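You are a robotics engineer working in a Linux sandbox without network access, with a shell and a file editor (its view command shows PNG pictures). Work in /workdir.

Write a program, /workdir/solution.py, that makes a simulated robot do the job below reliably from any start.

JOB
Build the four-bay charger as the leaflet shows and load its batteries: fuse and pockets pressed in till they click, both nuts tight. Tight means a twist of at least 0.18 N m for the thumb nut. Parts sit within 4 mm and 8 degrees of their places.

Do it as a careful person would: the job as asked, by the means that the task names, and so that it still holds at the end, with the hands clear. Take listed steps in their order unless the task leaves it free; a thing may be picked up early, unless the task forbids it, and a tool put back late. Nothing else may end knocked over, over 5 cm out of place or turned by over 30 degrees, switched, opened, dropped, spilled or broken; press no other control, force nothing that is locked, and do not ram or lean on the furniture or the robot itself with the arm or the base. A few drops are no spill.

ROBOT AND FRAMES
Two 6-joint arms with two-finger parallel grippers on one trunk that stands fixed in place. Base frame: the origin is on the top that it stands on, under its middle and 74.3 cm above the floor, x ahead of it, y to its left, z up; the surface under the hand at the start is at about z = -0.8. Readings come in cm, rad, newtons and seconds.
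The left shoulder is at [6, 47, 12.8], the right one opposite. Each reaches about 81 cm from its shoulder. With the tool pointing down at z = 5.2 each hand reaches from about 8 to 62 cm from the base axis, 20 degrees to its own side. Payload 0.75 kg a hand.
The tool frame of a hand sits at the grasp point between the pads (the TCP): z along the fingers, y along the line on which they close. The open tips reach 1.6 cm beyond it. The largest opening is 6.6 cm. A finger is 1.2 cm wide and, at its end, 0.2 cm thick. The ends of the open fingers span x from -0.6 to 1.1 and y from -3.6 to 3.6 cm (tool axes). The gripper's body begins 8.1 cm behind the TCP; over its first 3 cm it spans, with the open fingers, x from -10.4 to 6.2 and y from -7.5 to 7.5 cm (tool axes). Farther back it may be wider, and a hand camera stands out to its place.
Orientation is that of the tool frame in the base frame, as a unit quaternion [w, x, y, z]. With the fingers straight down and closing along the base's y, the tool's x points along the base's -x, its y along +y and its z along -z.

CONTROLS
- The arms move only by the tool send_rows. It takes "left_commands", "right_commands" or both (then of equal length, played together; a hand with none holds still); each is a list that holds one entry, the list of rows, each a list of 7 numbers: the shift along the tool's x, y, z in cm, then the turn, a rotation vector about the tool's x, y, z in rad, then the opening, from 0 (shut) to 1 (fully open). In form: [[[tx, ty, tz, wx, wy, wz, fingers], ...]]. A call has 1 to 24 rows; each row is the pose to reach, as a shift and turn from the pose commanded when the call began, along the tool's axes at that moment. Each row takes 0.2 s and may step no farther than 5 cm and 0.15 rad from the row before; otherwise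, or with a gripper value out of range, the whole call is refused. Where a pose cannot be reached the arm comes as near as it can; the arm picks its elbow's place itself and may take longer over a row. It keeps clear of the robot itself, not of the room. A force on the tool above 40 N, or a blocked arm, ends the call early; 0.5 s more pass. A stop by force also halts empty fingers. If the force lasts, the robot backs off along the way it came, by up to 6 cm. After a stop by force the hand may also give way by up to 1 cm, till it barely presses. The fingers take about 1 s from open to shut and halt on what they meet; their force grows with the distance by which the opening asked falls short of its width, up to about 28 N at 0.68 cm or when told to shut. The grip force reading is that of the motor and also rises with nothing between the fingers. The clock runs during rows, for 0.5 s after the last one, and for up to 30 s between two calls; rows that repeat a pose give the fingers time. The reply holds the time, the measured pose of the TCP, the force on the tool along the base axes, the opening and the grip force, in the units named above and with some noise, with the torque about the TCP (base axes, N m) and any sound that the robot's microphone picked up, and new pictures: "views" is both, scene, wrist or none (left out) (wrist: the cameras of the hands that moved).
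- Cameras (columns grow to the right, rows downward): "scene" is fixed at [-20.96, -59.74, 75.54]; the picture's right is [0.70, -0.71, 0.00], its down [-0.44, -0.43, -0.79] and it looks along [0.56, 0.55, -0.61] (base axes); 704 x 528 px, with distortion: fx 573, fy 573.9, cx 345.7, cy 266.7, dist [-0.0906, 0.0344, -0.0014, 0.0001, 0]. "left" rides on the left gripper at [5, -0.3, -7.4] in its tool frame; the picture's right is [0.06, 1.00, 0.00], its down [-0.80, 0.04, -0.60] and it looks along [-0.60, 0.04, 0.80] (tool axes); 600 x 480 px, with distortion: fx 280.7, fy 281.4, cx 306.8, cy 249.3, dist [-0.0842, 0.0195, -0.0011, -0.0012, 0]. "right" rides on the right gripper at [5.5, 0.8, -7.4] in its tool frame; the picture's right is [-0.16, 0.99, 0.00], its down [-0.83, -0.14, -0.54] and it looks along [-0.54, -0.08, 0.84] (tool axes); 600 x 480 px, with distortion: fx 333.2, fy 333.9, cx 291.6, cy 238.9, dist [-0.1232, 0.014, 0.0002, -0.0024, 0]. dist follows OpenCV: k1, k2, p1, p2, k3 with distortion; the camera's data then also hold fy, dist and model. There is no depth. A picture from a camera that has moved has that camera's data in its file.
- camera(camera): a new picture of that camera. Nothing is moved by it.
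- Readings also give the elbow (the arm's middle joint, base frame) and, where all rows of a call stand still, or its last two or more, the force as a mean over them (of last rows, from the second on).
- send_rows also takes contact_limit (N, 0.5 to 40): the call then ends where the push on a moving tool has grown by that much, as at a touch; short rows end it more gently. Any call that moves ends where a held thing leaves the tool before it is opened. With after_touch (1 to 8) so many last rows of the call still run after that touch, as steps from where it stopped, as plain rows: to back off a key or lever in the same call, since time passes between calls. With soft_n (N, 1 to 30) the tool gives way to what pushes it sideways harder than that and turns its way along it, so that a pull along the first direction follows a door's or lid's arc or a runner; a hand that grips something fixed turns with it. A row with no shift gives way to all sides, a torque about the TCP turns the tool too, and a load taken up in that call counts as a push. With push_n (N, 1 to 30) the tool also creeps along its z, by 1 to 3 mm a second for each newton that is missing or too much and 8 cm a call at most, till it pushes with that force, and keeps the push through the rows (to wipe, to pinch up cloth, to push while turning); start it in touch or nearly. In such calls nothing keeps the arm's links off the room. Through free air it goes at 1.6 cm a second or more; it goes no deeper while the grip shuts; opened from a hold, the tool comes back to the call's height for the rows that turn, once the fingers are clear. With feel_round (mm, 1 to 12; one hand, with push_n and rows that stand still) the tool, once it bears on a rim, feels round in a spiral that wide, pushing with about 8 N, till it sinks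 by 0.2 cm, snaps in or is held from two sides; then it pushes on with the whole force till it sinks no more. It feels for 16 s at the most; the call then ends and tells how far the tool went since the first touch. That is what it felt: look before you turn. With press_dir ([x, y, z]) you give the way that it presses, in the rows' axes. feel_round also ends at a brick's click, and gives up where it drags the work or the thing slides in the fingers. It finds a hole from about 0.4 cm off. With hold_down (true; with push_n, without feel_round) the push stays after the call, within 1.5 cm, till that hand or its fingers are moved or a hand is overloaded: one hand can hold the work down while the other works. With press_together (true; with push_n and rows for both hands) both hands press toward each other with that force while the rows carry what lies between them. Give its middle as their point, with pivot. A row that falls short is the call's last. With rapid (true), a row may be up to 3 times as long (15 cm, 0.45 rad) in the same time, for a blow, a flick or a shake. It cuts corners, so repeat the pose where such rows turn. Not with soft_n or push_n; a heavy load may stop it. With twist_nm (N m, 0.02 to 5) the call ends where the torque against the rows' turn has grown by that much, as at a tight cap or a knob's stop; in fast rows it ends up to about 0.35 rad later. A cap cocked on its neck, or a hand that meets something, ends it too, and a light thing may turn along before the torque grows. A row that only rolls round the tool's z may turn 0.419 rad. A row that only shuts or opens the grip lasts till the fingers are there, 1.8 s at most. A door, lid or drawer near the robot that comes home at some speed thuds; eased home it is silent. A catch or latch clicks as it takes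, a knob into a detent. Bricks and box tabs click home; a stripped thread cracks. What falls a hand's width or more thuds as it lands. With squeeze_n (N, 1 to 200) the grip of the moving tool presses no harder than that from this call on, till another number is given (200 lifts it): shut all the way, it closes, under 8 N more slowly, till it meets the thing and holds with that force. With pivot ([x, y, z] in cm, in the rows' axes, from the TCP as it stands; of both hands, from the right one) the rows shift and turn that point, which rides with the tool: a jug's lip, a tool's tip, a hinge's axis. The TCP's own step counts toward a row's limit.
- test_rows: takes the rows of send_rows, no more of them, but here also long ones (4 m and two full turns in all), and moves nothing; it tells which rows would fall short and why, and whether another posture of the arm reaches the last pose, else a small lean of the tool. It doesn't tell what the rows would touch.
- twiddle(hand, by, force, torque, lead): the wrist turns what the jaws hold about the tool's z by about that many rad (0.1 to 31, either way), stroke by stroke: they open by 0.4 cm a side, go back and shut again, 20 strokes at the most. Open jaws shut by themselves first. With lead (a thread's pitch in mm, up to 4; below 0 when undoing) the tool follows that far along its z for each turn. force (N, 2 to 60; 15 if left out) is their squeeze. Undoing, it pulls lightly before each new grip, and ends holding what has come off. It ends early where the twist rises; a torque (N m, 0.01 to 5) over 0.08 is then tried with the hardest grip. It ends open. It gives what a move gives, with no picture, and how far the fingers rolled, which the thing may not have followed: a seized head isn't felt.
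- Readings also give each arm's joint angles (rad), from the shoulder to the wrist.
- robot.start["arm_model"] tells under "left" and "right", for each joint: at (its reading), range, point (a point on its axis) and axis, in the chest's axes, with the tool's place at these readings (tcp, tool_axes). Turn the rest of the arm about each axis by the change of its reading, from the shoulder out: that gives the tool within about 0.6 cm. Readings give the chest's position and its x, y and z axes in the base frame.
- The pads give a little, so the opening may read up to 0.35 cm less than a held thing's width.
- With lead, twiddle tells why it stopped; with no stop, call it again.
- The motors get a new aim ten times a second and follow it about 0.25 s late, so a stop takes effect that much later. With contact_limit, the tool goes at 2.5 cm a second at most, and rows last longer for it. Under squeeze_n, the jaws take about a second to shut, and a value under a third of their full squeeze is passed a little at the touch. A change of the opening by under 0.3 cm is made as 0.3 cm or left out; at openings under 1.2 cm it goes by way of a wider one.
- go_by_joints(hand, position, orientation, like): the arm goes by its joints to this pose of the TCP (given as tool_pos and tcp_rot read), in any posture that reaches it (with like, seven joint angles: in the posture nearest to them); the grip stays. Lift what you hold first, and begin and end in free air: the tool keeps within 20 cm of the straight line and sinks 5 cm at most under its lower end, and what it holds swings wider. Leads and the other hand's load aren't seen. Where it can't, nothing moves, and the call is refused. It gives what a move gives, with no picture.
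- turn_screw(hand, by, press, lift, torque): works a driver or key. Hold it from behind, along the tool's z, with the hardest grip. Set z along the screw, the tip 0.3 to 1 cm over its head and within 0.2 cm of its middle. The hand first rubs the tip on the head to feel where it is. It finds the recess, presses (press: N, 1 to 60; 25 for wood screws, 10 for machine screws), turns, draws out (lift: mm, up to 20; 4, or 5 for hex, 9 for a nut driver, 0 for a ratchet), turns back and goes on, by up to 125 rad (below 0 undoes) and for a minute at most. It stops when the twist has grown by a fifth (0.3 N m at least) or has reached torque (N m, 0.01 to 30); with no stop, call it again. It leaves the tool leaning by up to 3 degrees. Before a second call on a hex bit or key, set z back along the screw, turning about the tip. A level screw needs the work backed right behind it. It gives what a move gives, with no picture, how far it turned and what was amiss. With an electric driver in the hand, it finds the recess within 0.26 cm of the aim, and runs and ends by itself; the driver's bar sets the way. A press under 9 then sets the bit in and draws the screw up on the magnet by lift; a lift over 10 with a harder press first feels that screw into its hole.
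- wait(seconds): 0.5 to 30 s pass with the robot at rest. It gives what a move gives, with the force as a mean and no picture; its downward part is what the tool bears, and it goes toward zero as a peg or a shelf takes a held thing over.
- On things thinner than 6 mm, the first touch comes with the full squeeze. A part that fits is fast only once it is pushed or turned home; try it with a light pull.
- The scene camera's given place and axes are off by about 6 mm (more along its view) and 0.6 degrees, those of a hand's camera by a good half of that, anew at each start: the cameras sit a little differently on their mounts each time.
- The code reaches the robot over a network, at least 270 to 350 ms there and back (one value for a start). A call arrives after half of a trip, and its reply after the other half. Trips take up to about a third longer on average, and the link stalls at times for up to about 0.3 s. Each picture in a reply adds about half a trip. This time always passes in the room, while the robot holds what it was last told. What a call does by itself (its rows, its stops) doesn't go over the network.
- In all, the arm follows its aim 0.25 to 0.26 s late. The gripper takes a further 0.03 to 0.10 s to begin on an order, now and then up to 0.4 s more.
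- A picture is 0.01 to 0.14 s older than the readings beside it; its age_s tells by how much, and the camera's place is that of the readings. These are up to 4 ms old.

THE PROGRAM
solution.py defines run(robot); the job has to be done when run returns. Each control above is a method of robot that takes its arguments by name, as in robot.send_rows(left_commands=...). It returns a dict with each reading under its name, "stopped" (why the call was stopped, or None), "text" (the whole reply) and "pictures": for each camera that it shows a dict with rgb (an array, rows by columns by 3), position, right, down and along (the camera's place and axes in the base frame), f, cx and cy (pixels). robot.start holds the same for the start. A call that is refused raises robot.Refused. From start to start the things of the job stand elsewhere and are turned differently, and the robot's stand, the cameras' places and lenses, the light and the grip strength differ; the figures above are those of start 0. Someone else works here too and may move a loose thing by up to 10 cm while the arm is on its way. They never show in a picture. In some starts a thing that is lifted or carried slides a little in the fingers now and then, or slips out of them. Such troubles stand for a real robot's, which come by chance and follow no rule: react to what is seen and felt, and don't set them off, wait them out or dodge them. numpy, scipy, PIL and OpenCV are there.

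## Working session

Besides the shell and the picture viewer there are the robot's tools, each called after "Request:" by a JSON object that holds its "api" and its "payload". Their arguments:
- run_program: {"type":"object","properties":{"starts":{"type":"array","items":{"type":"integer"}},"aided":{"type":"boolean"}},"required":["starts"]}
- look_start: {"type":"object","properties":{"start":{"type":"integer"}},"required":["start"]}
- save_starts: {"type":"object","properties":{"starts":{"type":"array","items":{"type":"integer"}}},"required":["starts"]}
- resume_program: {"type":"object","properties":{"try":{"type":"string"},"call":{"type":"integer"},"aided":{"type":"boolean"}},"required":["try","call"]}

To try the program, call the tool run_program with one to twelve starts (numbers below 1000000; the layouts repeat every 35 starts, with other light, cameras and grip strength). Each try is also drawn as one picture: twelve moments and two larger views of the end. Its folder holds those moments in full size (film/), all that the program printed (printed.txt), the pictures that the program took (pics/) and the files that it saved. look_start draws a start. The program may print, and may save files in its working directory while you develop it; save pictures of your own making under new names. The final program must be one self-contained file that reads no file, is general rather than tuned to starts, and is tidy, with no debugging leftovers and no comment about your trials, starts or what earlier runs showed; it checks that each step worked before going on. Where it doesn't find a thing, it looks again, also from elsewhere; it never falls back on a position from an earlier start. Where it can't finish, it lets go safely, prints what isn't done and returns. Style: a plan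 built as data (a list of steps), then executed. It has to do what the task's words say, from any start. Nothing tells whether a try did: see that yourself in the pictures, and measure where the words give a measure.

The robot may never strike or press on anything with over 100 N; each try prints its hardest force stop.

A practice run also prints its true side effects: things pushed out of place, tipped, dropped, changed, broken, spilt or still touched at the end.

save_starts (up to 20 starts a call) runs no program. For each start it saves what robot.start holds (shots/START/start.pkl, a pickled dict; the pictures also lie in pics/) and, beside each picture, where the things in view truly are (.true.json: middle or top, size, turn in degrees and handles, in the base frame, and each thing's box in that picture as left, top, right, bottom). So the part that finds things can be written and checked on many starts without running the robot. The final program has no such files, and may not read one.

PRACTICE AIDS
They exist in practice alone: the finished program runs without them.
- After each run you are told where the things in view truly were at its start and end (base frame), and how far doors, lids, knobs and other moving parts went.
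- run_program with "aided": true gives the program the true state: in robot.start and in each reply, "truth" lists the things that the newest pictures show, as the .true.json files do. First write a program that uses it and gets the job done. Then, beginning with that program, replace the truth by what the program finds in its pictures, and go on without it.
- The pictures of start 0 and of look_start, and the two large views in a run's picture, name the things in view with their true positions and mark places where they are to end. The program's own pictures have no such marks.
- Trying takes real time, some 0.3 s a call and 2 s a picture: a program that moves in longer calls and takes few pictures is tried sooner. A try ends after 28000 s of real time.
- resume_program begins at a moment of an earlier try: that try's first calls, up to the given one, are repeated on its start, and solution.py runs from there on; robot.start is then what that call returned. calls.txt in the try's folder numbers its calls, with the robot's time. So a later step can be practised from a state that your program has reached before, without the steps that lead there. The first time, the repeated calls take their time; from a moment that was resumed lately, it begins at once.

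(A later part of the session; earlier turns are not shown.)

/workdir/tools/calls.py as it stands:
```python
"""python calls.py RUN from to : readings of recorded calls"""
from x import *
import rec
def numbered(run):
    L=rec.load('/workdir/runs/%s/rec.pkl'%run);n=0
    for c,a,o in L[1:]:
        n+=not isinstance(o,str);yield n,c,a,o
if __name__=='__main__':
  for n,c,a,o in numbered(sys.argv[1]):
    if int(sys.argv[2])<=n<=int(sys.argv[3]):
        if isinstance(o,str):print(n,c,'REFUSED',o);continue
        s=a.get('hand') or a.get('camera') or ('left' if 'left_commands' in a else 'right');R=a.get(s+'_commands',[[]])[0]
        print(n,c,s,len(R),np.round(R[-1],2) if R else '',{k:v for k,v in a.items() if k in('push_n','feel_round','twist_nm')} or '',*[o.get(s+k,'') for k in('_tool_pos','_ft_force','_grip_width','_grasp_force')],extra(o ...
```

View /workdir/tmp/a.png

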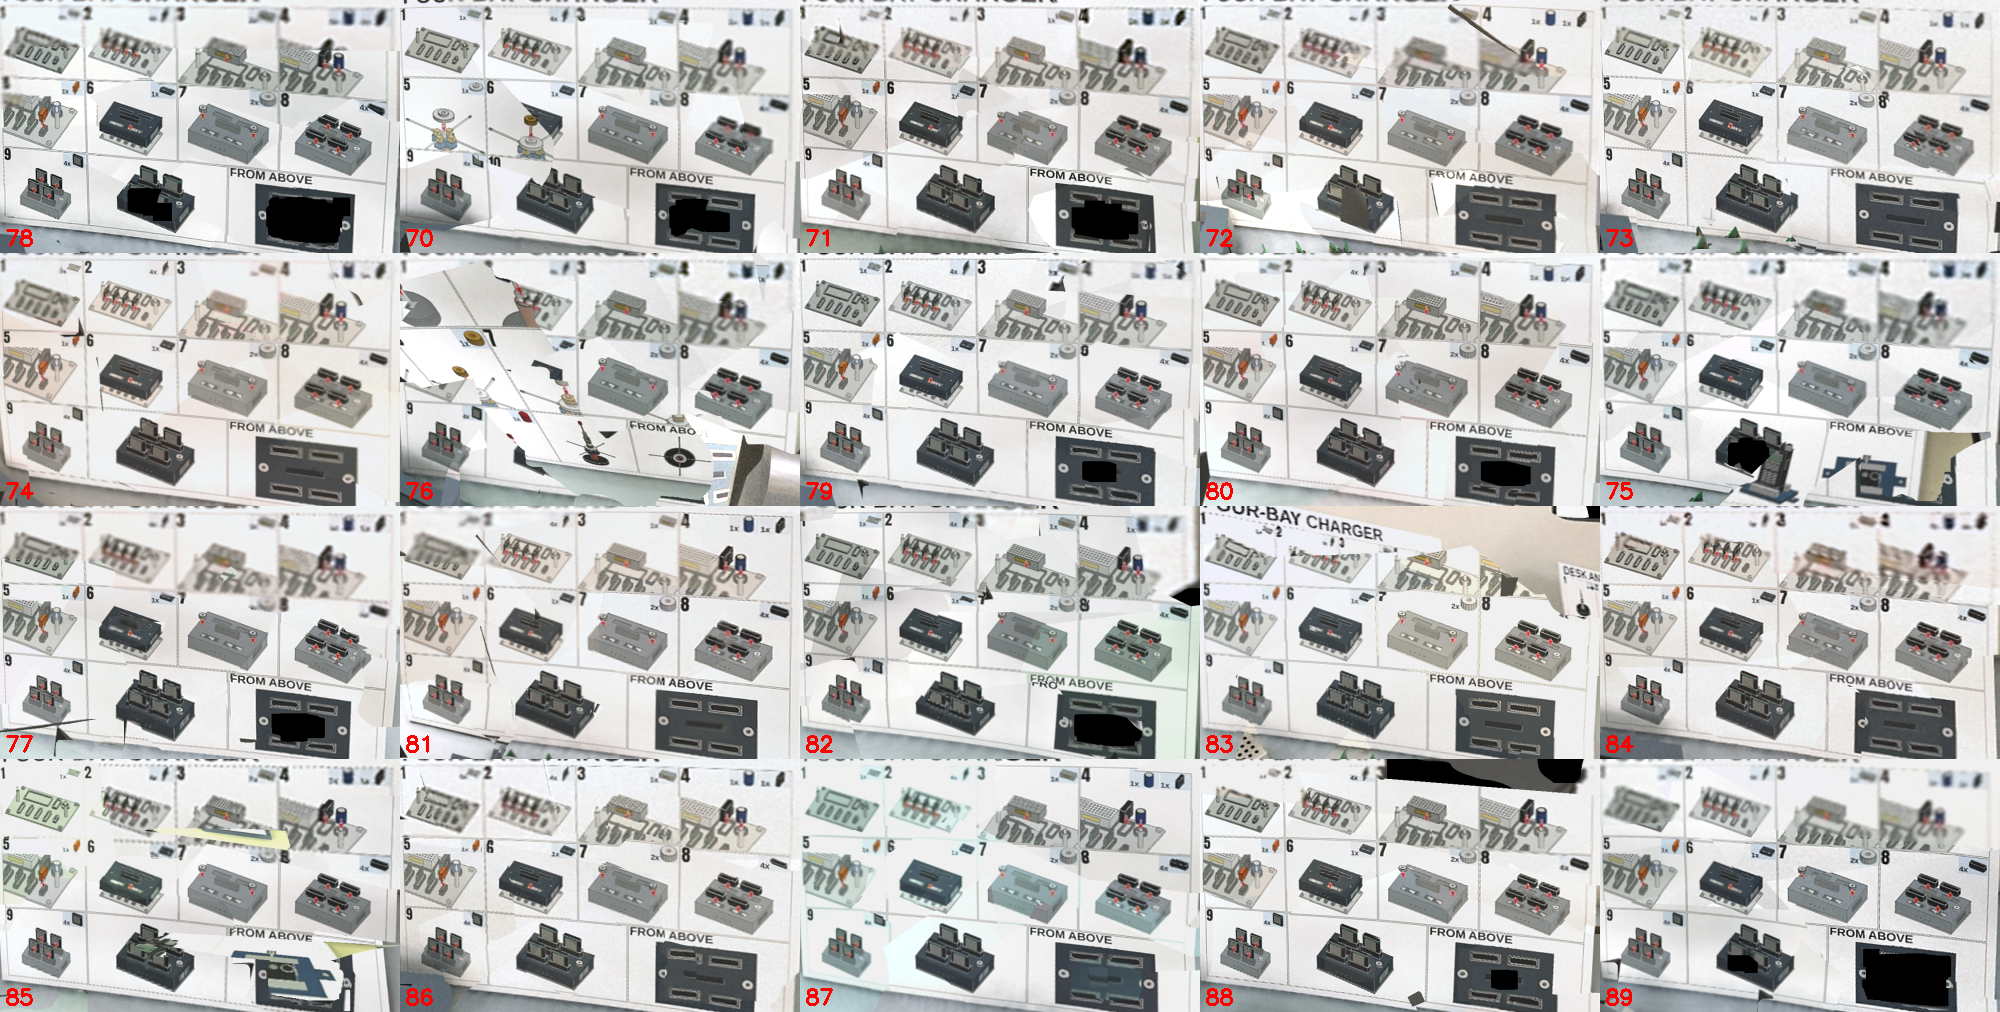

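```bash
cd /workdir; sed -n 1,135p src/b_models.py; sed -n 1,40p src/a_geometry.py
```

```text
TABLE, METAL, BLACK, SLATE, GREY = (165, 165, 165), (190, 190, 182), (52, 54, 52), (79, 86, 92), (88, 90, 96)
GREEN, IVORY, ORANGE, BLUE, STEEL = (55, 95, 55), (185, 180, 155), (218, 126, 50), (68, 96, 147), (222, 218, 210)
TEAL, YELLOW, WHITE, LABEL, DULL = (60, 150, 145), (188, 168, 75), (205, 200, 196), (175, 175, 165), (140, 138, 135)

PLATE, RACK_FLOOR, COVER_TOP, POCKET_FOOT, POCKET_FLOOR = 0.9, 0.6, 5.3, 0.95, 1.26
CARD_SEATS = [(-6.0 + 3.2 * k, -3.5) for k in range(4)]
FUSE_SEAT, SUPPLY_SEAT, FAN_SEAT, CAPACITOR_SEAT = (6.8, -3.5), (-2.8, 3.7), (4.0, 3.7), (6.9, 4.0)
STUDS = [(-8.8, 0.0), (8.8, 0.0)]
POSTS = list(itertools.product((-9.6, 9.6), (-6.6, 6.6)))
BAYS = list(itertools.product((-4.1, 4.1), (4.7, -4.7)))
SLOTS = (-1.5, -0.5, 0.5, 1.5)
NUT_SCALLOPS, NUT_RIMS = 16, (0.31, 1.6)


def chassis_solids():
    solids = [box(0, 0, 21, 15, (0.5, PLATE), METAL), box(0, 0, 18, 12, (0, 0.5), METAL, False)]
    for seat in CARD_SEATS:
        solids += frame(*seat, 0.85, 4.74, 0.2, (PLATE, PLATE + 0.97), BLACK)
    solids += frame(*FUSE_SEAT, 0.42, 2.26, 0.35, (PLATE, PLATE + 1.17), BLACK)
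    solids.append(box(*FUSE_SEAT, 0.5, 2.3, (PLATE, PLATE + 0.02), BLACK, False))
    solids += frame(*SUPPLY_SEAT, 8.56, 4.16, 0.2, (PLATE, PLATE + 0.76), BLACK)
    solids += frame(*FAN_SEAT, 1.35, 4.15, 0.2, (PLATE, PLATE + 0.96), BLACK)
    solids += ring(*CAPACITOR_SEAT, 2.18, 2.69, (PLATE, PLATE + 0.89), BLACK)
    solids += [rod(*stud, 1.0, (PLATE, 5.9), METAL) for stud in STUDS]
    return solids + [box(*post, 1.0, 1.0, (PLATE, PLATE + 0.68), METAL) for post in POSTS]


def chassis_bulk():
    """Boxes as (x, y, length, width, bottom, top)."""
    return ([(0, 0, 21, 15, 0, PLATE), (*FUSE_SEAT, 1.15, 3.0, 0, 2.1), (*SUPPLY_SEAT, 9.0, 4.6, 0, 1.7),
             (*FAN_SEAT, 1.8, 4.6, 0, 1.9), (*CAPACITOR_SEAT, 2.6, 2.6, 0, 1.8)]
            + [(*seat, 1.25, 5.15, 0, 1.9) for seat in CARD_SEATS] + [(*post, 1, 1, 0, 2.1) for post in POSTS]
            + [(*stud, 0.9, 0.9, 0, 5.9) for stud in STUDS])


def cover_solids():
    top = (COVER_TOP - 0.03, COVER_TOP)
    solids = frame(0, 0, 20.4, 14.4, 0.3, (0, COVER_TOP), SLATE)
    solids += [block((-10.5, 10.5), ys, top, SLATE) for ys in ((-7.5, -5.63), (-3.77, 3.77), (5.63, 7.5))]
    solids += [block(xs, (-7.5, 7.5), top, SLATE) for xs in ((-10.5, -7.15), (-1.05, 1.05), (7.15, 10.5))]
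    solids += [rod(*stud, 0.84, (COVER_TOP - 0.02, COVER_TOP + 0.005), BLACK) for stud in STUDS]
    return solids + [loft([(7.82, 1.23, COVER_TOP), (7.82, 1.23, 7.54), (7.5, 0.9, 7.7)], BLACK),
                     box(0, 0, 20.4, 14.4, (0, 0.01), SLATE, False)]


def card_solids():
    return [box(0, 0, 0.7, 4.6, (0, 1.15), IVORY), box(0, 0, 0.16, 4.6, (1.15, 4.0), GREEN),
            box(0, 0, 0.8, 2.2, (2.07, 3.8), BLACK)]


def supply_solids():
    holes = [box(0.7 * i, 0.8 * j - 1.2, 0.34, 0.34, (3.3, 3.405), GREY) for i in range(-5, 6) for j in range(4)]
    return [box(0, 0, 8.4, 4.0, (0, 3.4), STEEL), box(0, 0, 4.0, 4.002, (1.1, 2.6), YELLOW)] + holes


def fan_solids():
    return [box(0, 0, 1.2, 4.0, (0, 4.0), BLACK)]


def capacitor_solids():
    return [rod(0, 0, 2.0, (0, 3.44), BLUE), rod(0, 0, 1.55, (3.0, 3.5), WHITE)]


def fuse_solids():
    return [box(0, 0, 0.26, 2.1, (0, 1.18), METAL), box(0, 0, 0.84, 2.9, (1.18, 3.38), ORANGE)]


def nut_solids(bore):
    return [rod(0, 0, 2.33, NUT_RIMS, WHITE), rod(0, 0, 1.48, (0, NUT_RIMS[0]), WHITE),
            rod(0, 0, 0.63, (-0.005, 1.605), bore)]


def pocket_solids():
    return ([loft([(5.62, 1.34, 0), (6.02, 1.74, 0.2), (6.02, 1.74, 0.82)], BLACK),
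             box(0, 0, 6.74, 2.27, (0.82, POCKET_FLOOR), BLACK, False)]
            + frame(0, 0, 6.12, 1.65, 0.31, (0.82, 3.43), BLACK))


def pack_solids():
    return [loft([(5.9, 1.46, 0), (5.9, 1.46, 7.2), (5.5, 1.06, 7.43)], BLACK, 0.44),
            loft([(5.902, 1.462, 6.42), (5.902, 1.462, 7.17)], TEAL, 0.44),
            block((-2.06, 2.06), (-0.731, 0), (1.8, 6.2), LABEL)]


def rack_solids(length, width, pitch, slot, wall, height, slots=4):
    return [box(0, 0, length, width, (0, RACK_FLOOR), GREY)] + [
        piece for k in range(slots)
        for piece in frame(pitch * (k - (slots - 1) / 2), 0, *slot, wall, (RACK_FLOOR, height), GREY)]


def pack_rack_solids(filled):
    return rack_solids(17.43, 7.69, 4.6, (1.72, 6.16), 0.35, 2.2) + [
        solid.moved(pose((4.6 * slot, 0, RACK_FLOOR), rot(QUARTER * Z))) for slot in filled for solid in pack_solids()[:2]]


class Kind:
    """A sort of thing: its looks, the boxes that bound it, and the turns that leave it the same."""

    def __init__(self, name, solids, bulk=None, twins=2, mass=0.02, look=None):
        self.name, self.model, self.mass = name, Model(solids), mass
        self.look = Model(look) if look else self.model    # as it is to be expected from afar
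        extent = self.model.high - self.model.low
        x, y, length, width, bottom, top = np.array(bulk or [(0, 0, *extent[:2], 0, extent[2])], float).T
        self.middles = np.stack([x, y, (bottom + top) / 2], 1)
        self.halves = np.stack([length, width, top - bottom], 1) / 2
        self.round = twins > 4
        self.twins = [turned(Z * 2 * math.pi * k / twins) for k in range(twins)]
        steps = [np.linspace(-1, 1, int(min(side / 0.8, 7)) + 2) for side in extent]
        grid = np.array(list(itertools.product(*steps)))
        self.shell = self.model.middle + grid[np.abs(grid).max(1) == 1] * extent / 2


CHASSIS = Kind("chassis", chassis_solids(), chassis_bulk(), twins=1)
COVER = Kind("cover", cover_solids(), [(0, 0, 21, 15, 0, COVER_TOP), (0, 0, 7.8, 1.2, 0, 7.7)], mass=0.2)
STUD = Kind("stud", [cone(0, 0, [(0.59, -0.3), (0.59, 1.05), (0.47, 1.3)], WHITE)], [(0, 0, 0.5, 0.5, 0, 1.3)], 12)
CARD = Kind("card", card_solids(), [(0, 0, 0.7, 4.6, 0, 1.2), (0, 0, 0.4, 4.6, 0, 4), (0, 0, 0.8, 2.2, 0, 3.8)])
SUPPLY = Kind("power supply", supply_solids(), mass=0.1)
FAN = Kind("fan", fan_solids())
CAPACITOR = Kind("capacitor", capacitor_solids(), twins=12)
FUSE = Kind("fuse", fuse_solids(), [(0, 0, 0.4, 2.2, 0, 1.2), (0, 0, 0.9, 2.9, 1.2, 3.4)])
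NUT = Kind("nut", nut_solids(DULL), twins=12, look=nut_solids(BLACK))
POCKET = Kind("pocket", pocket_solids())
PACK = Kind("pack", pack_solids(), twins=1, mass=0.08)
CARD_RACK = Kind("card rack", rack_solids(13.6, 6.32, 3.6, (0.7, 4.6), 0.45, 1.6),
                 [(0, 0, 13.6, 6.32, 0, RACK_FLOOR)] + [(3.6 * slot, 0, 1.76, 5.66, 0, 1.6) for slot in SLOTS])
PACK_RACK = Kind("pack rack", pack_rack_solids(()), look=pack_rack_solids(SLOTS))
HOLDER = Kind("fuse holder", rack_solids(2.4, 3.9, 0, (0.5, 2.3), 0.4, 1.6, slots=1))

FULL_OPENING = 6.6
FINGER_TIP = 1.65
FINGER_OUTLINE = [(-0.21, 0, FINGER_TIP), (0.78, 0, FINGER_TIP), (-0.21, 0.16, FINGER_TIP), (0.78, 0.16, FINGER_TIP),
                  (3.0, 0.6, -5), (-2.6, 0.67, -5), (2.2, 3.1, -5), (-2.6, 3.1, -5), (-2.6, 0.8, -8), (-2.6, 3, -8)]
FINGERS = {side: Model([Solid(np.array(FINGER_OUTLINE) * (1, side, 1), BLACK, False)]) for side in (-1, 1)}


"""Builds the four-bay charger and loads its batteries.

The hand cameras find the parts by fitting solid models to their pictures.  One
Kalman filter holds the parts' poses and the errors of both arms.  Each step of
PLAN fetches a part, sets it down for a new grip where it has to be turned over
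or is out of reach, puts it into its seat and checks that it sits there.
"""
import functools
import itertools
import math
import re
from dataclasses import dataclass, field

import cv2
import numpy as np
from scipy import ndimage
from scipy.sparse.csgraph import dijkstra
from scipy.spatial import ConvexHull
from scipy.spatial.transform import Rotation

# --------------------------------------------------------------------------
# Poses (4 x 4 matrices; lengths in cm, angles in rad)
# --------------------------------------------------------------------------

DEG, QUARTER = math.pi / 180, math.pi / 2
X, Y, Z = np.eye(3)
FACES_DOWN = [0 * X, QUARTER * X, -QUARTER * X, QUARTER * Y, -QUARTER * Y, math.pi * X]    # a turn for each side of a box


def rot(vector):
    return cv2.Rodrigues(np.asarray(vector, float))[0]


def rotvec(matrix):
    axis = np.array([matrix[2, 1] - matrix[1, 2], matrix[0, 2] - matrix[2, 0],
                     matrix[1, 0] - matrix[0, 1]]) / 2
    sine = math.sqrt(axis @ axis)
    cosine = (matrix[0, 0] + matrix[1, 1] + matrix[2, 2] - 1) / 2
    if sine > 1e-4:
        return axis * (math.atan2(sine, cosine) / sine)
```

```bash
cd /workdir/tools && for f in ../runs/0{47,49,50,51}_*/log.txt; do echo -n "${f:8:12} "; awk '/STEP (9|10|11)$/{printf "| "} /tighten/{printf "%s ",$3}' $f; echo; done; cat > /tmp/t.py <<'E'
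from calls import *
import os
for d in sorted(glob.glob('/workdir/runs/050_start*')):
    run=os.path.basename(d);g=[]
    for n,m,a,o in numbered(run):
        if isinstance(o,dict) and 'left_grasp_force' in o:g.append(max(o['left_grasp_force'],o['right_grasp_force']))
    print(run,np.percentile(g,80),end='; ')
E
python3 - < /tmp/t.py
```

```text
047_start46/ | 0.33 | 0.34 | 
047_start47/ | 0.33 | | 
047_start48/ | 0.36 | 0.32 | 
047_start50/ | 0.34 | 0.32 | 
047_start51/ | 0.32 | 
047_start52/ | 0.29 0.33 | 0.35 | 
047_start54/ | 0.35 | | 
047_start78/ | 0.34 | 0.31 | 
049_start70/ | 0.31 | 0.31 | 
049_start71/ | 0.32 | 0.25 0.35 | 
049_start72/ | 0.30 0.30 | 0.34 | 
049_start73/ | 0.34 | 0.35 | 
049_start74/ | 0.31 | 0.10 0.05 0.33 | 
049_start76/ 
049_start79/ | 0.32 | 0.30 | 
049_start80/ | 0.35 | 0.30 | 
050_start108 | 0.32 | 0.32 | 
050_start75/ | 
050_start77/ | 0.33 | 0.31 | 
050_start81/ | 0.29 0.32 | 0.29 0.31 | 
050_start82/ | 0.31 | 0.37 | 
050_start83/ | 0.34 | 0.34 | 
050_start84/ | 0.31 | 0.32 | 
050_start85/ | 0.30 | 0.36 | 
050_start86/ | 0.33 | 0.35 | 
050_start87/ | 0.32 | 0.37 | 
050_start88/ | 0.38 | 0.35 | 
050_start89/ | 0.31 | 0.31 | 
051_start75/ | 0.36 | 0.32 
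050_start108 24.0; 050_start75 33.2; 050_start77 33.1; 050_start81 29.1; 050_start82 33.1; 050_start83 33.0; 050_start84 28.1; 050_start85 33.0; 050_start86 24.1; 050_start87 33.1; 050_start88 31.0; 050_start89 32.1; 
```

```bash
cd /workdir && wc -l src/*.py && ls runs | tail -20 && df -h . | tail -1
```

```text
   207 src/a_geometry.py
   155 src/b_models.py
   302 src/c_vision.py
    84 src/d_chain.py
   149 src/e_belief.py
    96 src/f_clutter.py
   416 src/g_arm.py
    91 src/h_views.py
   245 src/i_detect.py
   111 src/i_hunt.py
   284 src/j_world.py
   237 src/k_grips.py
   123 src/l_survey.py
   516 src/m_work.py
    25 src/n_run.py
  3041 total
049_start71
049_start72
049_start73
049_start74
049_start76
049_start79
049_start80
050_start108
050_start75
050_start77
050_start81
050_start82
050_start83
050_start84
050_start85
050_start86
050_start87
050_start88
050_start89
051_start75
/dev/vda        252G   32G   50G  39% /
```

```bash
cd /workdir && cat src/m_work.py src/n_run.py
```

```text
# --------------------------------------------------------------------------
# The plan, and fitting one part
# --------------------------------------------------------------------------

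@dataclass(frozen=True)
class Step:
    """One part: its kind, what it goes onto, its seat there, the seat's depth, and how it is made fast."""
    kind: Kind
    base: Kind
    seat: tuple
    depth: float
    fastening: str = "lower"
    approach: float = 2.5    # cm above the rim from which it comes straight down
    which: int = 0           # which one of the bases of that kind
    lean: float = 6.0        # degrees by which it may lean in its seat
    stand: "Step" = None     # where it can be stood for a new grip, if it cannot stand on the bench


PLAN = [
    *(Step(CARD, CHASSIS, (*seat, PLATE), 0.97) for seat in CARD_SEATS),
    Step(SUPPLY, CHASSIS, (*SUPPLY_SEAT, PLATE), 0.76),
    Step(CAPACITOR, CHASSIS, (*CAPACITOR_SEAT, PLATE), 0.89),
    Step(FAN, CHASSIS, (*FAN_SEAT, PLATE), 0.96),
    Step(FUSE, CHASSIS, (*FUSE_SEAT, PLATE), 1.17, "press", stand=Step(FUSE, HOLDER, (0, 0, RACK_FLOOR), 1.0, lean=18)),
    Step(COVER, CHASSIS, (0, 0, PLATE), 1.3, approach=7.5),
    *(Step(NUT, STUD, (0, 0, 0), 1.3, "screw", 3.8, which) for which in range(len(STUDS))),
    *(Step(POCKET, COVER, (*bay, COVER_TOP - POCKET_FOOT), POCKET_FOOT, "press") for bay in BAYS),
    *(Step(PACK, COVER, (*bay, COVER_TOP - POCKET_FOOT + POCKET_FLOOR), 2.17) for bay in BAYS),
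]


class Fitting:
    """Carries out one step of the plan."""

    TRIES = 30
    UPRIGHT = 18 * DEG
    EMPTY = 0.08   # cm between fingers that hold nothing
    TIGHT = 0.3    # N m on a nut; the job's 0.18 and a margin for the friction in the reading
    THREAD = 20    # rad that a nut turns at the least from the stud's tip to its seat
    PLAY = spread((0.1, 0.04, 0.1), (1, 2, 1))      # how a thing may sit in the fingers that have just shut on it
    SLIDE = spread((0.15, 0.01, 0.15), (0.3, 3, 0.3))     # how it may have slid there since the last look
    NUDGE = spread((0.15, 0.15, 0), (0, 0, 0.7))    # how the work may have slid on the bench

    def __init__(self, lookout, step):
        self.lookout, self.world, self.rig, self.step = lookout, lookout.world, lookout.rig, step
        self.base = self.world.present(step.base)[step.which]
        self.thing = self.move = self.arm = self.watcher = self.doubted = None
        self.shunned, self.clicks, self.work_lost, self.spun = [], self.rig.clicks, False, 0.0
        self.setbacks = self.misses = 0    # in all, and since the thing was last moved

    # ---- where things are

    @property
    def seat(self):
        return self.base.pose @ pose(np.array(self.step.seat) * self.rig.belief.size)

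    @property
    def rim(self):
        return self.step.depth * self.rig.belief.size

    @property
    def target(self):
        return self.seat if self.move.final else self.move.target

    @property
    def height(self):
        return self.thing.pose[2, 3] - self.target[2, 3]

    @property
    def foot(self):
        """The middle of the held thing's underside, in the tool's frame."""
        return self.thing.frame.local.value[:3, 3]

    @property
    def heel(self):
        """How far above the seat the highest point of the thing's underside is."""
        shell = self.thing.kind.shell
        return self.thing.body.points(shell[shell[:, 2] < 0.01])[:, 2].max() - self.seat[2, 3]

    @property
    def straight(self):
        return angle(self.thing.pose[:3, 2], Z) < self.step.lean * DEG

    @property
    def upright(self):
        return angle(self.move.grip[:3, 2], -Z) < self.UPRIGHT

    @property
    def entered(self):
        offset = between(nearest_twin(self.thing, self.seat), self.thing.pose)
        return (norm(offset[:2]) < min(0.2 * self.thing.body.radius, 0.6) and -1 < offset[2] < self.rim - 0.17
                and norm(offset[3:]) < 30 * DEG)

    @property
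    def seated(self):
        return norm(between(self.seat, self.thing.pose)[:3]) < 0.3 and self.straight and self.heel < 0.45

    @property
    def work(self):
        return self.world.work if self.base.fitted else self.base

    @property
    def footing(self):
        """The frame by which the work stands on the bench."""
        return (self.world.chassis if self.base.fitted else self.base).frame

    @property
    def loose(self):
        return [thing for thing in self.world.present(self.step.kind) if not thing.fitted]

    @property
    def hemmed_in(self):
        return self.misses > 4 and self.loose and not (self.arm and (self.arm.held or self.entered))

    @property
    def steepest(self):
        """How far the fingers may lean at the seat: a nut is turned, and a started part pressed home, from above."""
        if self.step.fastening == "screw":
            return 4 * DEG
        return self.UPRIGHT if self.step.fastening == "press" and self.thing and self.entered else STEEPEST

    def above(self, height):
        """The tool's pose at which the held thing is so far above its target."""
        return shifted(self.target, height * Z) @ inverse(self.thing.frame.local.value)

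    def opening_at(self, tool):
        """The opening that leaves the fingers most room between the thing and its neighbours."""
        clutter = self.world.clutter(but=self.thing)
        openings = np.minimum(self.move.width + np.array([2.0, 1.6, 1.2, 0.9, 0.7]), FULL_OPENING)
        return max(openings, key=lambda opening: round(min(
            (opening - self.move.width) / 2, clutter.gaps(placed_balls(tool, self.arm.hand_balls(opening))).min()), 1))

    def views(self):
        return [arm.look() for arm in (self.watcher, self.arm) if arm]

    def sees(self, views, thing, leniency=0.0):
        """In how many of the views the thing is found where it should be; the cover's edges are faint."""
        least, fewest = {COVER: (0.33, 25), STUD: (0.55, 10), NUT: (0.42, 12)}.get(thing.kind, (0.42, 25))
        return sum(bool(self.world.sight(view, thing, least - leniency, fewest)) for view in views)

    def sees_load(self, views, slid=1.0):
        for wider, leniency in ((slid, 0.0), (9, 0.09)):
            self.thing.frame.loosen(wider * self.SLIDE, self.arm.tool.pose @ pose(PINCH))
            if self.sees(views, self.thing, leniency):
                return True
        return False

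    def look_at_load(self, views, slid=1.0):
        if not self.sees_load(views, slid):
            raise Trouble("it is not to be seen in the fingers")

    def sees_work(self, views):
        """The cover may hide the chassis, and what shows of that under a lowered cover misleads."""
        covering = self.step.kind is COVER
        if not (covering and self.height < self.rim):
            self.work_lost = not self.sees(views[::-1], self.work) and not covering
        if self.base.kind is STUD and self.arm.held and self.height > self.rim + 0.3 and not self.work_lost:
            if not self.sees(views, self.base) and self.watcher:
                self.base.frame.loosen(self.NUDGE)
                self.sees(views, self.base)
        return not self.work_lost

    def look_at_work(self, views):
        if not self.sees_work(views):
            raise Trouble("the work is not where it was")

    def look_at_both(self, slid=1.0):
        views = self.views()
        self.look_at_work(views)
        self.look_at_load(views, slid)

    def call_watcher(self):
        """Has the other hand look on from the side, from where a thing's height and lean show best."""
        arm, other, seated = self.arm, self.rig.other(self.arm), self.above(0)
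        reserved = [arm.balls(arm.angles_for(tool)) for tool in (arm.tool.pose, seated, seated @ pose(-BACK_OFF * Z))]
        views = self.lookout.look_across(other, self.base if self.step.kind is COVER else self.thing, 1, reserved)
        self.thing.frame.loosen(self.SLIDE, arm.tool.pose @ pose(PINCH))
        self.work_lost &= not self.sees(views, self.work)
        self.watcher = other if self.sees(views, self.thing) else None
        if not self.watcher:
            self.lookout.park(other)
        elif self.step.kind is PACK and not self.world.read_marks(self.thing, views):
            raise Trouble("it is the wrong way round")

    # ---- the parts of a carry

    def grasp(self):
        arm, thing, move = self.arm, self.thing, self.move
        arm.opening = self.opening_at(thing.pose @ move.grip)
        self.lookout.go(arm, arm.angles_for(thing.pose @ move.grip @ pose(-BACK_OFF * Z)))
        views, expected = [arm.look()], thing.body.middle
        if not self.sees(views, thing) or norm(thing.body.middle - expected) > 0.9:
            self.world.lose(thing)
            raise Trouble("it is not where it was")
        if self.setbacks and thing.kind.round and not self.entered and not self.world.read_marks(thing, views):
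            raise Trouble("it is upside down")
        for neighbour in self.loose:
            if 0 < norm(neighbour.body.middle - thing.body.middle) < 3.2:
                self.sees(views, neighbour)
        tool = thing.pose @ move.grip
        arm.opening = self.opening_at(tool)
        near = tool @ pose(-0.6 * BACK_OFF * Z)
        arm.glide(near)
        arm.settle(arm.angles_for(near), PINCH, (arm.opening - move.width) / 8)
        arm.glide(tool, 0.5)
        if arm.tool.pose[2, 3] > tool[2, 3] + 0.6:
            raise Trouble("the fingers came down on something")
        self.shut_at(tool)
        self.seize()

    def shut_at(self, tool, tolerance=0.12):
        arm, width = self.arm, self.move.width
        short = arm.tool.pose[2, 3] - tool[2, 3]
        if short > tolerance and not arm.borne:
            arm.dip(PINCH, short)
        if arm.borne:
            arm.relax()
        arm.set_opening(0)
        if abs(arm.width + 0.1 - width) > 0.2 + 0.06 * width:
            arm.set_opening(self.opening_at(tool))
            self.world.lose(self.thing)
            raise Trouble("the fingers did not get hold of it")

    def seize(self):
        """The fingers centre the thing and square it up; along their pads it stays as it was."""
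        pinch, grip = self.arm.tool.pose @ pose(PINCH), self.move.grip @ pose(PINCH)
        offset = between(pinch, self.thing.pose @ grip) * (1, 0, 1, 0, 1, 0) + (0, 0, 0, self.move.skew / 2, 0, 0)
        play = self.PLAY + spread(0, self.move.skew / 2 / DEG)
        self.thing.frame.put(self.arm.tool, pinch @ nudge(offset) @ inverse(grip), play, pinch)
        self.arm.held, self.misses = self.thing, 0

    def lift(self):
        self.arm.glide(shifted(self.arm.tool.pose, 3 * Z), 0.5)
        self.look_at_load(self.views())

    def set_down(self):
        arm = self.arm
        self.lookout.go(arm, arm.angles_for(self.above(3)))
        self.look_at_load(self.views())
        if self.step.kind in (PACK, CARD, FAN):
            self.call_watcher()
        for height in (1.2, 0.3, 0):
            if not arm.borne:
                arm.glide(self.above(height), 0.3)
        if not arm.borne:
            arm.dip(self.foot, max(self.height, 0) + 0.1)
        if self.height > 0.3 and not arm.borne:
            arm.dip(self.foot, 0.3)
        if self.height > 0.7:
            raise Trouble("something is in the way where it was to stand")
        self.release(self.rig.belief.table)
        aside = (self.thing.pose - self.target)[:3, 3] * (1, 1, 0)
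        self.thing.frame.put(self.rig.belief.table, shifted(self.target, aside), RESTING)

    def insert(self):
        """Lines the thing up over its seat and brings it past the rim."""
        arm, self.spun = self.arm, 0.0
        if self.base.kind is STUD:
            self.world.place_studs()
        self.lookout.go(arm, arm.angles_for(self.above(self.rim + self.step.approach)))
        views = self.views()
        self.sees_work(views)
        seen = self.sees_load(views)
        self.call_watcher()
        if self.work_lost or not (seen or self.watcher):
            raise Trouble("it is not to be seen over its seat")

        def poise():
            return arm.poised(self.above(self.rim), self.foot, 1.0)

        arm.glide(arm.chain.tool(poise()), 0.5)
        arm.settle(poise(), self.foot, 0.08)
        self.look_at_both(0.1)
        arm.settle(poise(), self.foot, 0.04)
        if arm.borne:
            raise Trouble("something is in the way over its seat")
        self.pass_rim()
        self.footing.loosen(self.NUDGE)
        self.look_at_both()
        if not (self.entered and (self.straight or self.heel < self.rim - 0.1)):
            raise Trouble("it came down on the rim")

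    def pass_rim(self):
        """Goes down, and stirs where the thing catches.  A nut would tip in the fingers if it were pushed hard."""
        sturdy, before = self.base.kind is not STUD, self.height
        self.arm.dip(self.foot, max(before - self.rim, 0) + sturdy * max(0.4, 0.28 * self.rim))
        for stir in (0.08, 0.13, 0.2):
            if self.height > self.rim - (0.2 if sturdy else 0.35):
                depth, before = np.clip(before - self.height, 0.12, 0.35), self.height
                self.arm.dip(self.foot, depth, stir)
        if sturdy and not self.entered:
            self.arm.feel_round(8)

    def lower(self):
        self.arm.glide(self.above(-0.15), 0.3)
        if self.height > 0.2:
            self.arm.dip(self.foot, 0.4, 0.12)
        if self.height > 0.2:
            self.arm.feel_round(10)
        self.thing.fast = True

    def press(self):
        """Pushes the thing in lightly; with upright fingers, on till it clicks."""
        for force in (10, 19, 30) if self.upright else (12,):
            self.arm.push(force)
            self.thing.fast = self.rig.clicks > self.clicks
            if self.thing.fast:
                break

    def point_at(self, tool):
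        self.arm.set_opening(0)
        self.arm.glide(tool, 0.5)
        self.arm.settle(self.arm.angles_for(tool), PINCH, 0.08)

    def insist(self):
        """What did not click has slid in the fingers.  A fuse has a top on which the fingertips can press instead."""
        arm, thing = self.arm, self.thing
        if thing.kind is FUSE:
            top = self.rim + thing.kind.model.high[2] * self.rig.belief.size
            self.point_at(self.seat @ pose((top + 0.3) * Z, self.move.grip[:3, :3]) @ pose(-PINCH))
            self.press()
            arm.glide(shifted(arm.tool.pose, 3 * Z))
            arm.set_opening(FULL_OPENING / 2)
        if not thing.fast:
            if not self.lookout.study(thing, [shifted(self.seat, self.rim / 2 * Z), thing.pose]):
                self.world.lose(thing)
            raise Trouble("it did not click")

    def regrip(self, roll, point, afresh=False):
        """Takes the nut anew, with the last joint at `roll` and a point of the tool on the nut's axis."""
        arm = self.arm
        arm.set_opening(self.move.width + 1.4)
        if afresh:
            arm.glide(shifted(arm.tool.pose, 2.5 * Z))
        if not arm.aim_known:
            arm.renew_aim()
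        arm.roll(roll - arm.joints.true[5], twist_nm=0.25)
        self.footing.loosen(0.5 * self.NUDGE)
        self.sees([arm.look()], self.work)
        angles = np.append(arm.angles_for(shifted(self.seat @ self.move.grip, 0.1 * Z))[:5], roll)
        tool = arm.chain.tool(angles) @ arm.tool.local.value @ pose(-point)
        arm.glide(tool, 0.5)
        self.shut_at(tool, 0.35)

    def tighten(self, roll):
        """Turns the nut in small steps, past where the pads bite best on its rim; returns the highest twist.
        The hand first goes up, since a fingertip that is caught in the rim feels like a tight nut."""
        arm, pivot, highest = self.arm, PINCH * X, 0.0
        self.regrip(roll, pivot, afresh=True)
        for _ in range(14):
            arm.play([arm.chain.solve(arm.chain.tool(arm.aim) @ pose(pivot) @ turned(0.05 * Z) @ pose(-pivot))])
            highest = max(highest, arm.twist)
            if highest > self.TIGHT or arm.width < self.move.width - 0.3:
                break
        return highest

    def screw(self):
        """Spins the nut down stroke by stroke, and tightens it where it resists."""
        arm, enough = self.arm, self.TIGHT
        self.let_be(self.base.frame)
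        self.thing.frame.put(self.base.frame, self.seat, spread((0.03, 0.03, 0.3), 1))
        self.lookout.park(self.rig.other(arm))
        self.watcher = None
        first, last = arm.free_rolls(arm.joints.true, self.world.clutter(arm, self.thing))
        for _ in range(int(55 / max(last - first, 0.8)) + 8):
            self.regrip(first, 0 * X)
            resisted = arm.roll(last - first, twist_nm=0.12)["stopped"]
            self.spun += arm.joints.true[5] - first
            if arm.width < self.move.width - 0.5:
                raise Trouble("the fingers slid off it")
            if resisted:
                twist = self.tighten(first)
                self.thing.fast = twist > enough and self.spun > self.THREAD
                if self.thing.fast:
                    break
                enough = max(enough - 0.04 * (twist > 0.15), 0.22)
        self.footing.loosen(self.NUDGE)

    def let_be(self, support):
        """From now on the thing goes with what it stands on."""
        self.thing.frame.attach(support)
        self.arm.held, self.arm.joints.load = None, 0.0

    def release(self, support):
        arm = self.arm
        self.let_be(support)
        arm.relax()
        arm.set_opening(self.opening_at(arm.tool.pose))
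        arm.glide(arm.tool.pose @ pose(-BACK_OFF * Z))

    def check(self):
        """A click or a tight thread tells that the thing sits in its seat; else looks, in doubt from several sides."""
        thing, views, felt = self.thing, self.views(), self.seated
        if thing.fast and self.step.fastening != "lower":
            self.sees(views[::-1], self.work)
            thing.frame.put(self.base.frame, nearest_twin(thing, self.seat), spread(0.05, 0.5))
            thing.fitted = True
            return
        lean = 0.67 * self.step.lean / thing.kind.model.radius
        thing.frame.loosen(spread((0.07, 0.07, 0.2 if self.watcher else 0.07), lean))
        self.look_at_work(views)
        if self.sees(views, thing) < len(views) or thing.fast and not (self.seated and (felt or self.watcher)):
            if not self.lookout.study(thing, [self.seat, thing.pose]):
                self.world.lose(thing)
        thing.fitted = thing.found and thing.fast and self.seated

    # ---- the whole step

    def choose(self):
        """The part that is easiest to bring to the seat, and its next carry; first of all one that could topple."""
        lift, options = self.rim + self.step.approach, []
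        loose = sorted(self.loose, key=lambda thing: thing is not self.thing)
        urgent = [thing for thing in loose if self.arm and thing is self.arm.held
                  or norm(thing.body.middle - self.seat[:3, 3]) < thing.body.radius + 3]
        for thing in urgent[:1] or loose:
            started = thing is self.thing and self.entered
            seats = nearest_twin(thing, self.seat)[None] if started else self.seat @ thing.kind.twins
            move = Planner(self.world, thing, self.shunned).plan(seats, lift, self.steepest)
            if math.isinf(move.cost) and self.setbacks > 1:
                move = Planner(self.world, thing, self.shunned, askew=True).plan(seats, lift, self.steepest)
            options += [(move, thing)] * math.isfinite(move.cost)
            if thing is self.thing and move.cost < Planner.HOPELESS:
                break
        if not options:
            self.doubted = loose[0] if loose and self.setbacks % 3 == 2 else None
            raise Trouble("no grip brings it to its seat" if loose else "it is not to be found")
        self.move, self.thing = min(options, key=lambda option: option[0].cost + 8 * self.world.in_slot(option[1]))
        self.arm = self.move.arm
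        if self.move.final:
            twin = inverse(self.move.target) @ self.seat
            self.thing.frame.relabel(twin)
            self.move.grip = inverse(twin) @ self.move.grip

    def carry(self):
        self.watcher = None
        self.choose()
        stand = self.step.stand
        if self.move.cost > Planner.HOPELESS and stand and self.world.present(stand.base) and not self.arm.held:
            Fitting(self.lookout, stand).run()
            self.thing.fast = self.thing.fitted = False
            return
        if not self.arm.held:
            self.grasp()
            if not (self.move.final and self.entered):
                self.lift()
        if not self.move.final:
            self.set_down()
            return
        if not self.entered:
            self.insert()
        getattr(self, self.step.fastening)()
        self.release(self.base.frame)
        if self.step.fastening == "press" and self.upright and not self.thing.fast:
            self.insist()
        self.check()

    def lay_down(self):
        """Lowers what is held, however it sits in the fingers, till it touches a free part of the bench."""
        arm = self.arm
        if arm.width > self.EMPTY:
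            self.lookout.go(arm, arm.angles_for(Planner(self.world, self.thing).lay_by(arm)))
            arm.touch_down()
            self.release(self.rig.belief.table)
        self.let_be(self.rig.belief.table)
        self.world.lose(self.thing)

    def drag(self):
        """Drags a thing that the fingers do not get at into the open."""
        self.misses, self.thing = 0, min(self.loose, key=lambda thing: thing is not self.thing)
        self.arm, tool, way = Planner(self.world, self.thing).drag()
        self.arm.opening = FULL_OPENING / 2
        self.lookout.go(self.arm, self.arm.angles_for(shifted(tool, BACK_OFF * Z)))
        before = self.thing.body.middle
        if self.sees([self.arm.look()], self.thing, 0.05):
            self.point_at(shifted(tool, self.thing.body.middle - before))
            self.arm.push(4, way)
        self.world.lose(self.thing)
        self.recover()

    def recover(self):
        """Gets the hands clear, and finds again whatever has gone astray."""
        arm, thing, doubted, self.doubted = self.arm, self.doubted or self.thing, self.doubted, None
        if arm:
            self.work_lost |= norm(arm.tool.pose[:3, 3] - self.footing.pose[:3, 3]) < 16
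            self.lookout.withdraw(arm, thing)
        if arm and arm.held:
            if doubted or arm.width < self.EMPTY or not (self.sees_load([arm.look()])
                                                         or self.lookout.study(thing, [thing.pose])):
                self.lay_down()
        elif doubted:
            self.world.lose(thing)
        if self.work_lost and self.base.fitted:
            self.lookout.find_work()
        elif self.work_lost:
            self.footing.loosen(SHOVED)
        self.work_lost = False
        if thing and not thing.found or not self.loose:
            least = max(SURE - 0.03 * self.setbacks, DOUBTFUL - 0.03)
            seats = [Fitting(self.lookout, step).seat for step in PLAN if step.kind is self.step.kind]
            self.lookout.find(self.step.kind, thing and thing.body.middle, least, seats)

    def run(self):
        """Carries and recovers in turn; each setback makes it trust the map of unknown things a little less."""
        action = self.carry
        for _ in range(self.TRIES):
            self.world.terrain.doubt = min(0.15 * self.setbacks, 1.0)
            try:
                action()
                action = self.drag if self.hemmed_in else self.carry
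            except FAULTS as trouble:
                print(f"The {self.step.kind.name}: {trouble}.")
                self.shunned += [self.move] * bool(self.move)
                action, self.setbacks, self.misses = self.recover, self.setbacks + 1, self.misses + 1
            if self.thing and self.thing.fitted:
                return
        raise Trouble(f"the {self.step.kind.name} could not be fitted")

def tidy_up(lookout, fitting):
    """Sets down what a hand still holds, and takes both hands away."""
    for arm in sorted(lookout.rig.arms, key=lambda one: not one.held) * 3:
        try:
            if arm.held:
                fitting.lay_down()
            arm.rise(lookout.world.clutter(arm))
            lookout.park(arm)
        except FAULTS as trouble:
            print(f"While tidying up: {trouble}.")


def run(robot):
    lookout, fitting, done = Lookout(World(Rig(robot))), None, 0
    try:
        lookout.survey()
        for step in PLAN:
            fitting = Fitting(lookout, step)
            fitting.run()
            done += 1
        print("The charger is built and loaded.")
    except FAULTS as trouble:
        print(f"Stopped: {trouble}.  Not fitted: {', '.join(step.kind.name for step in PLAN[done:])}.")
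    tidy_up(lookout, fitting)
```

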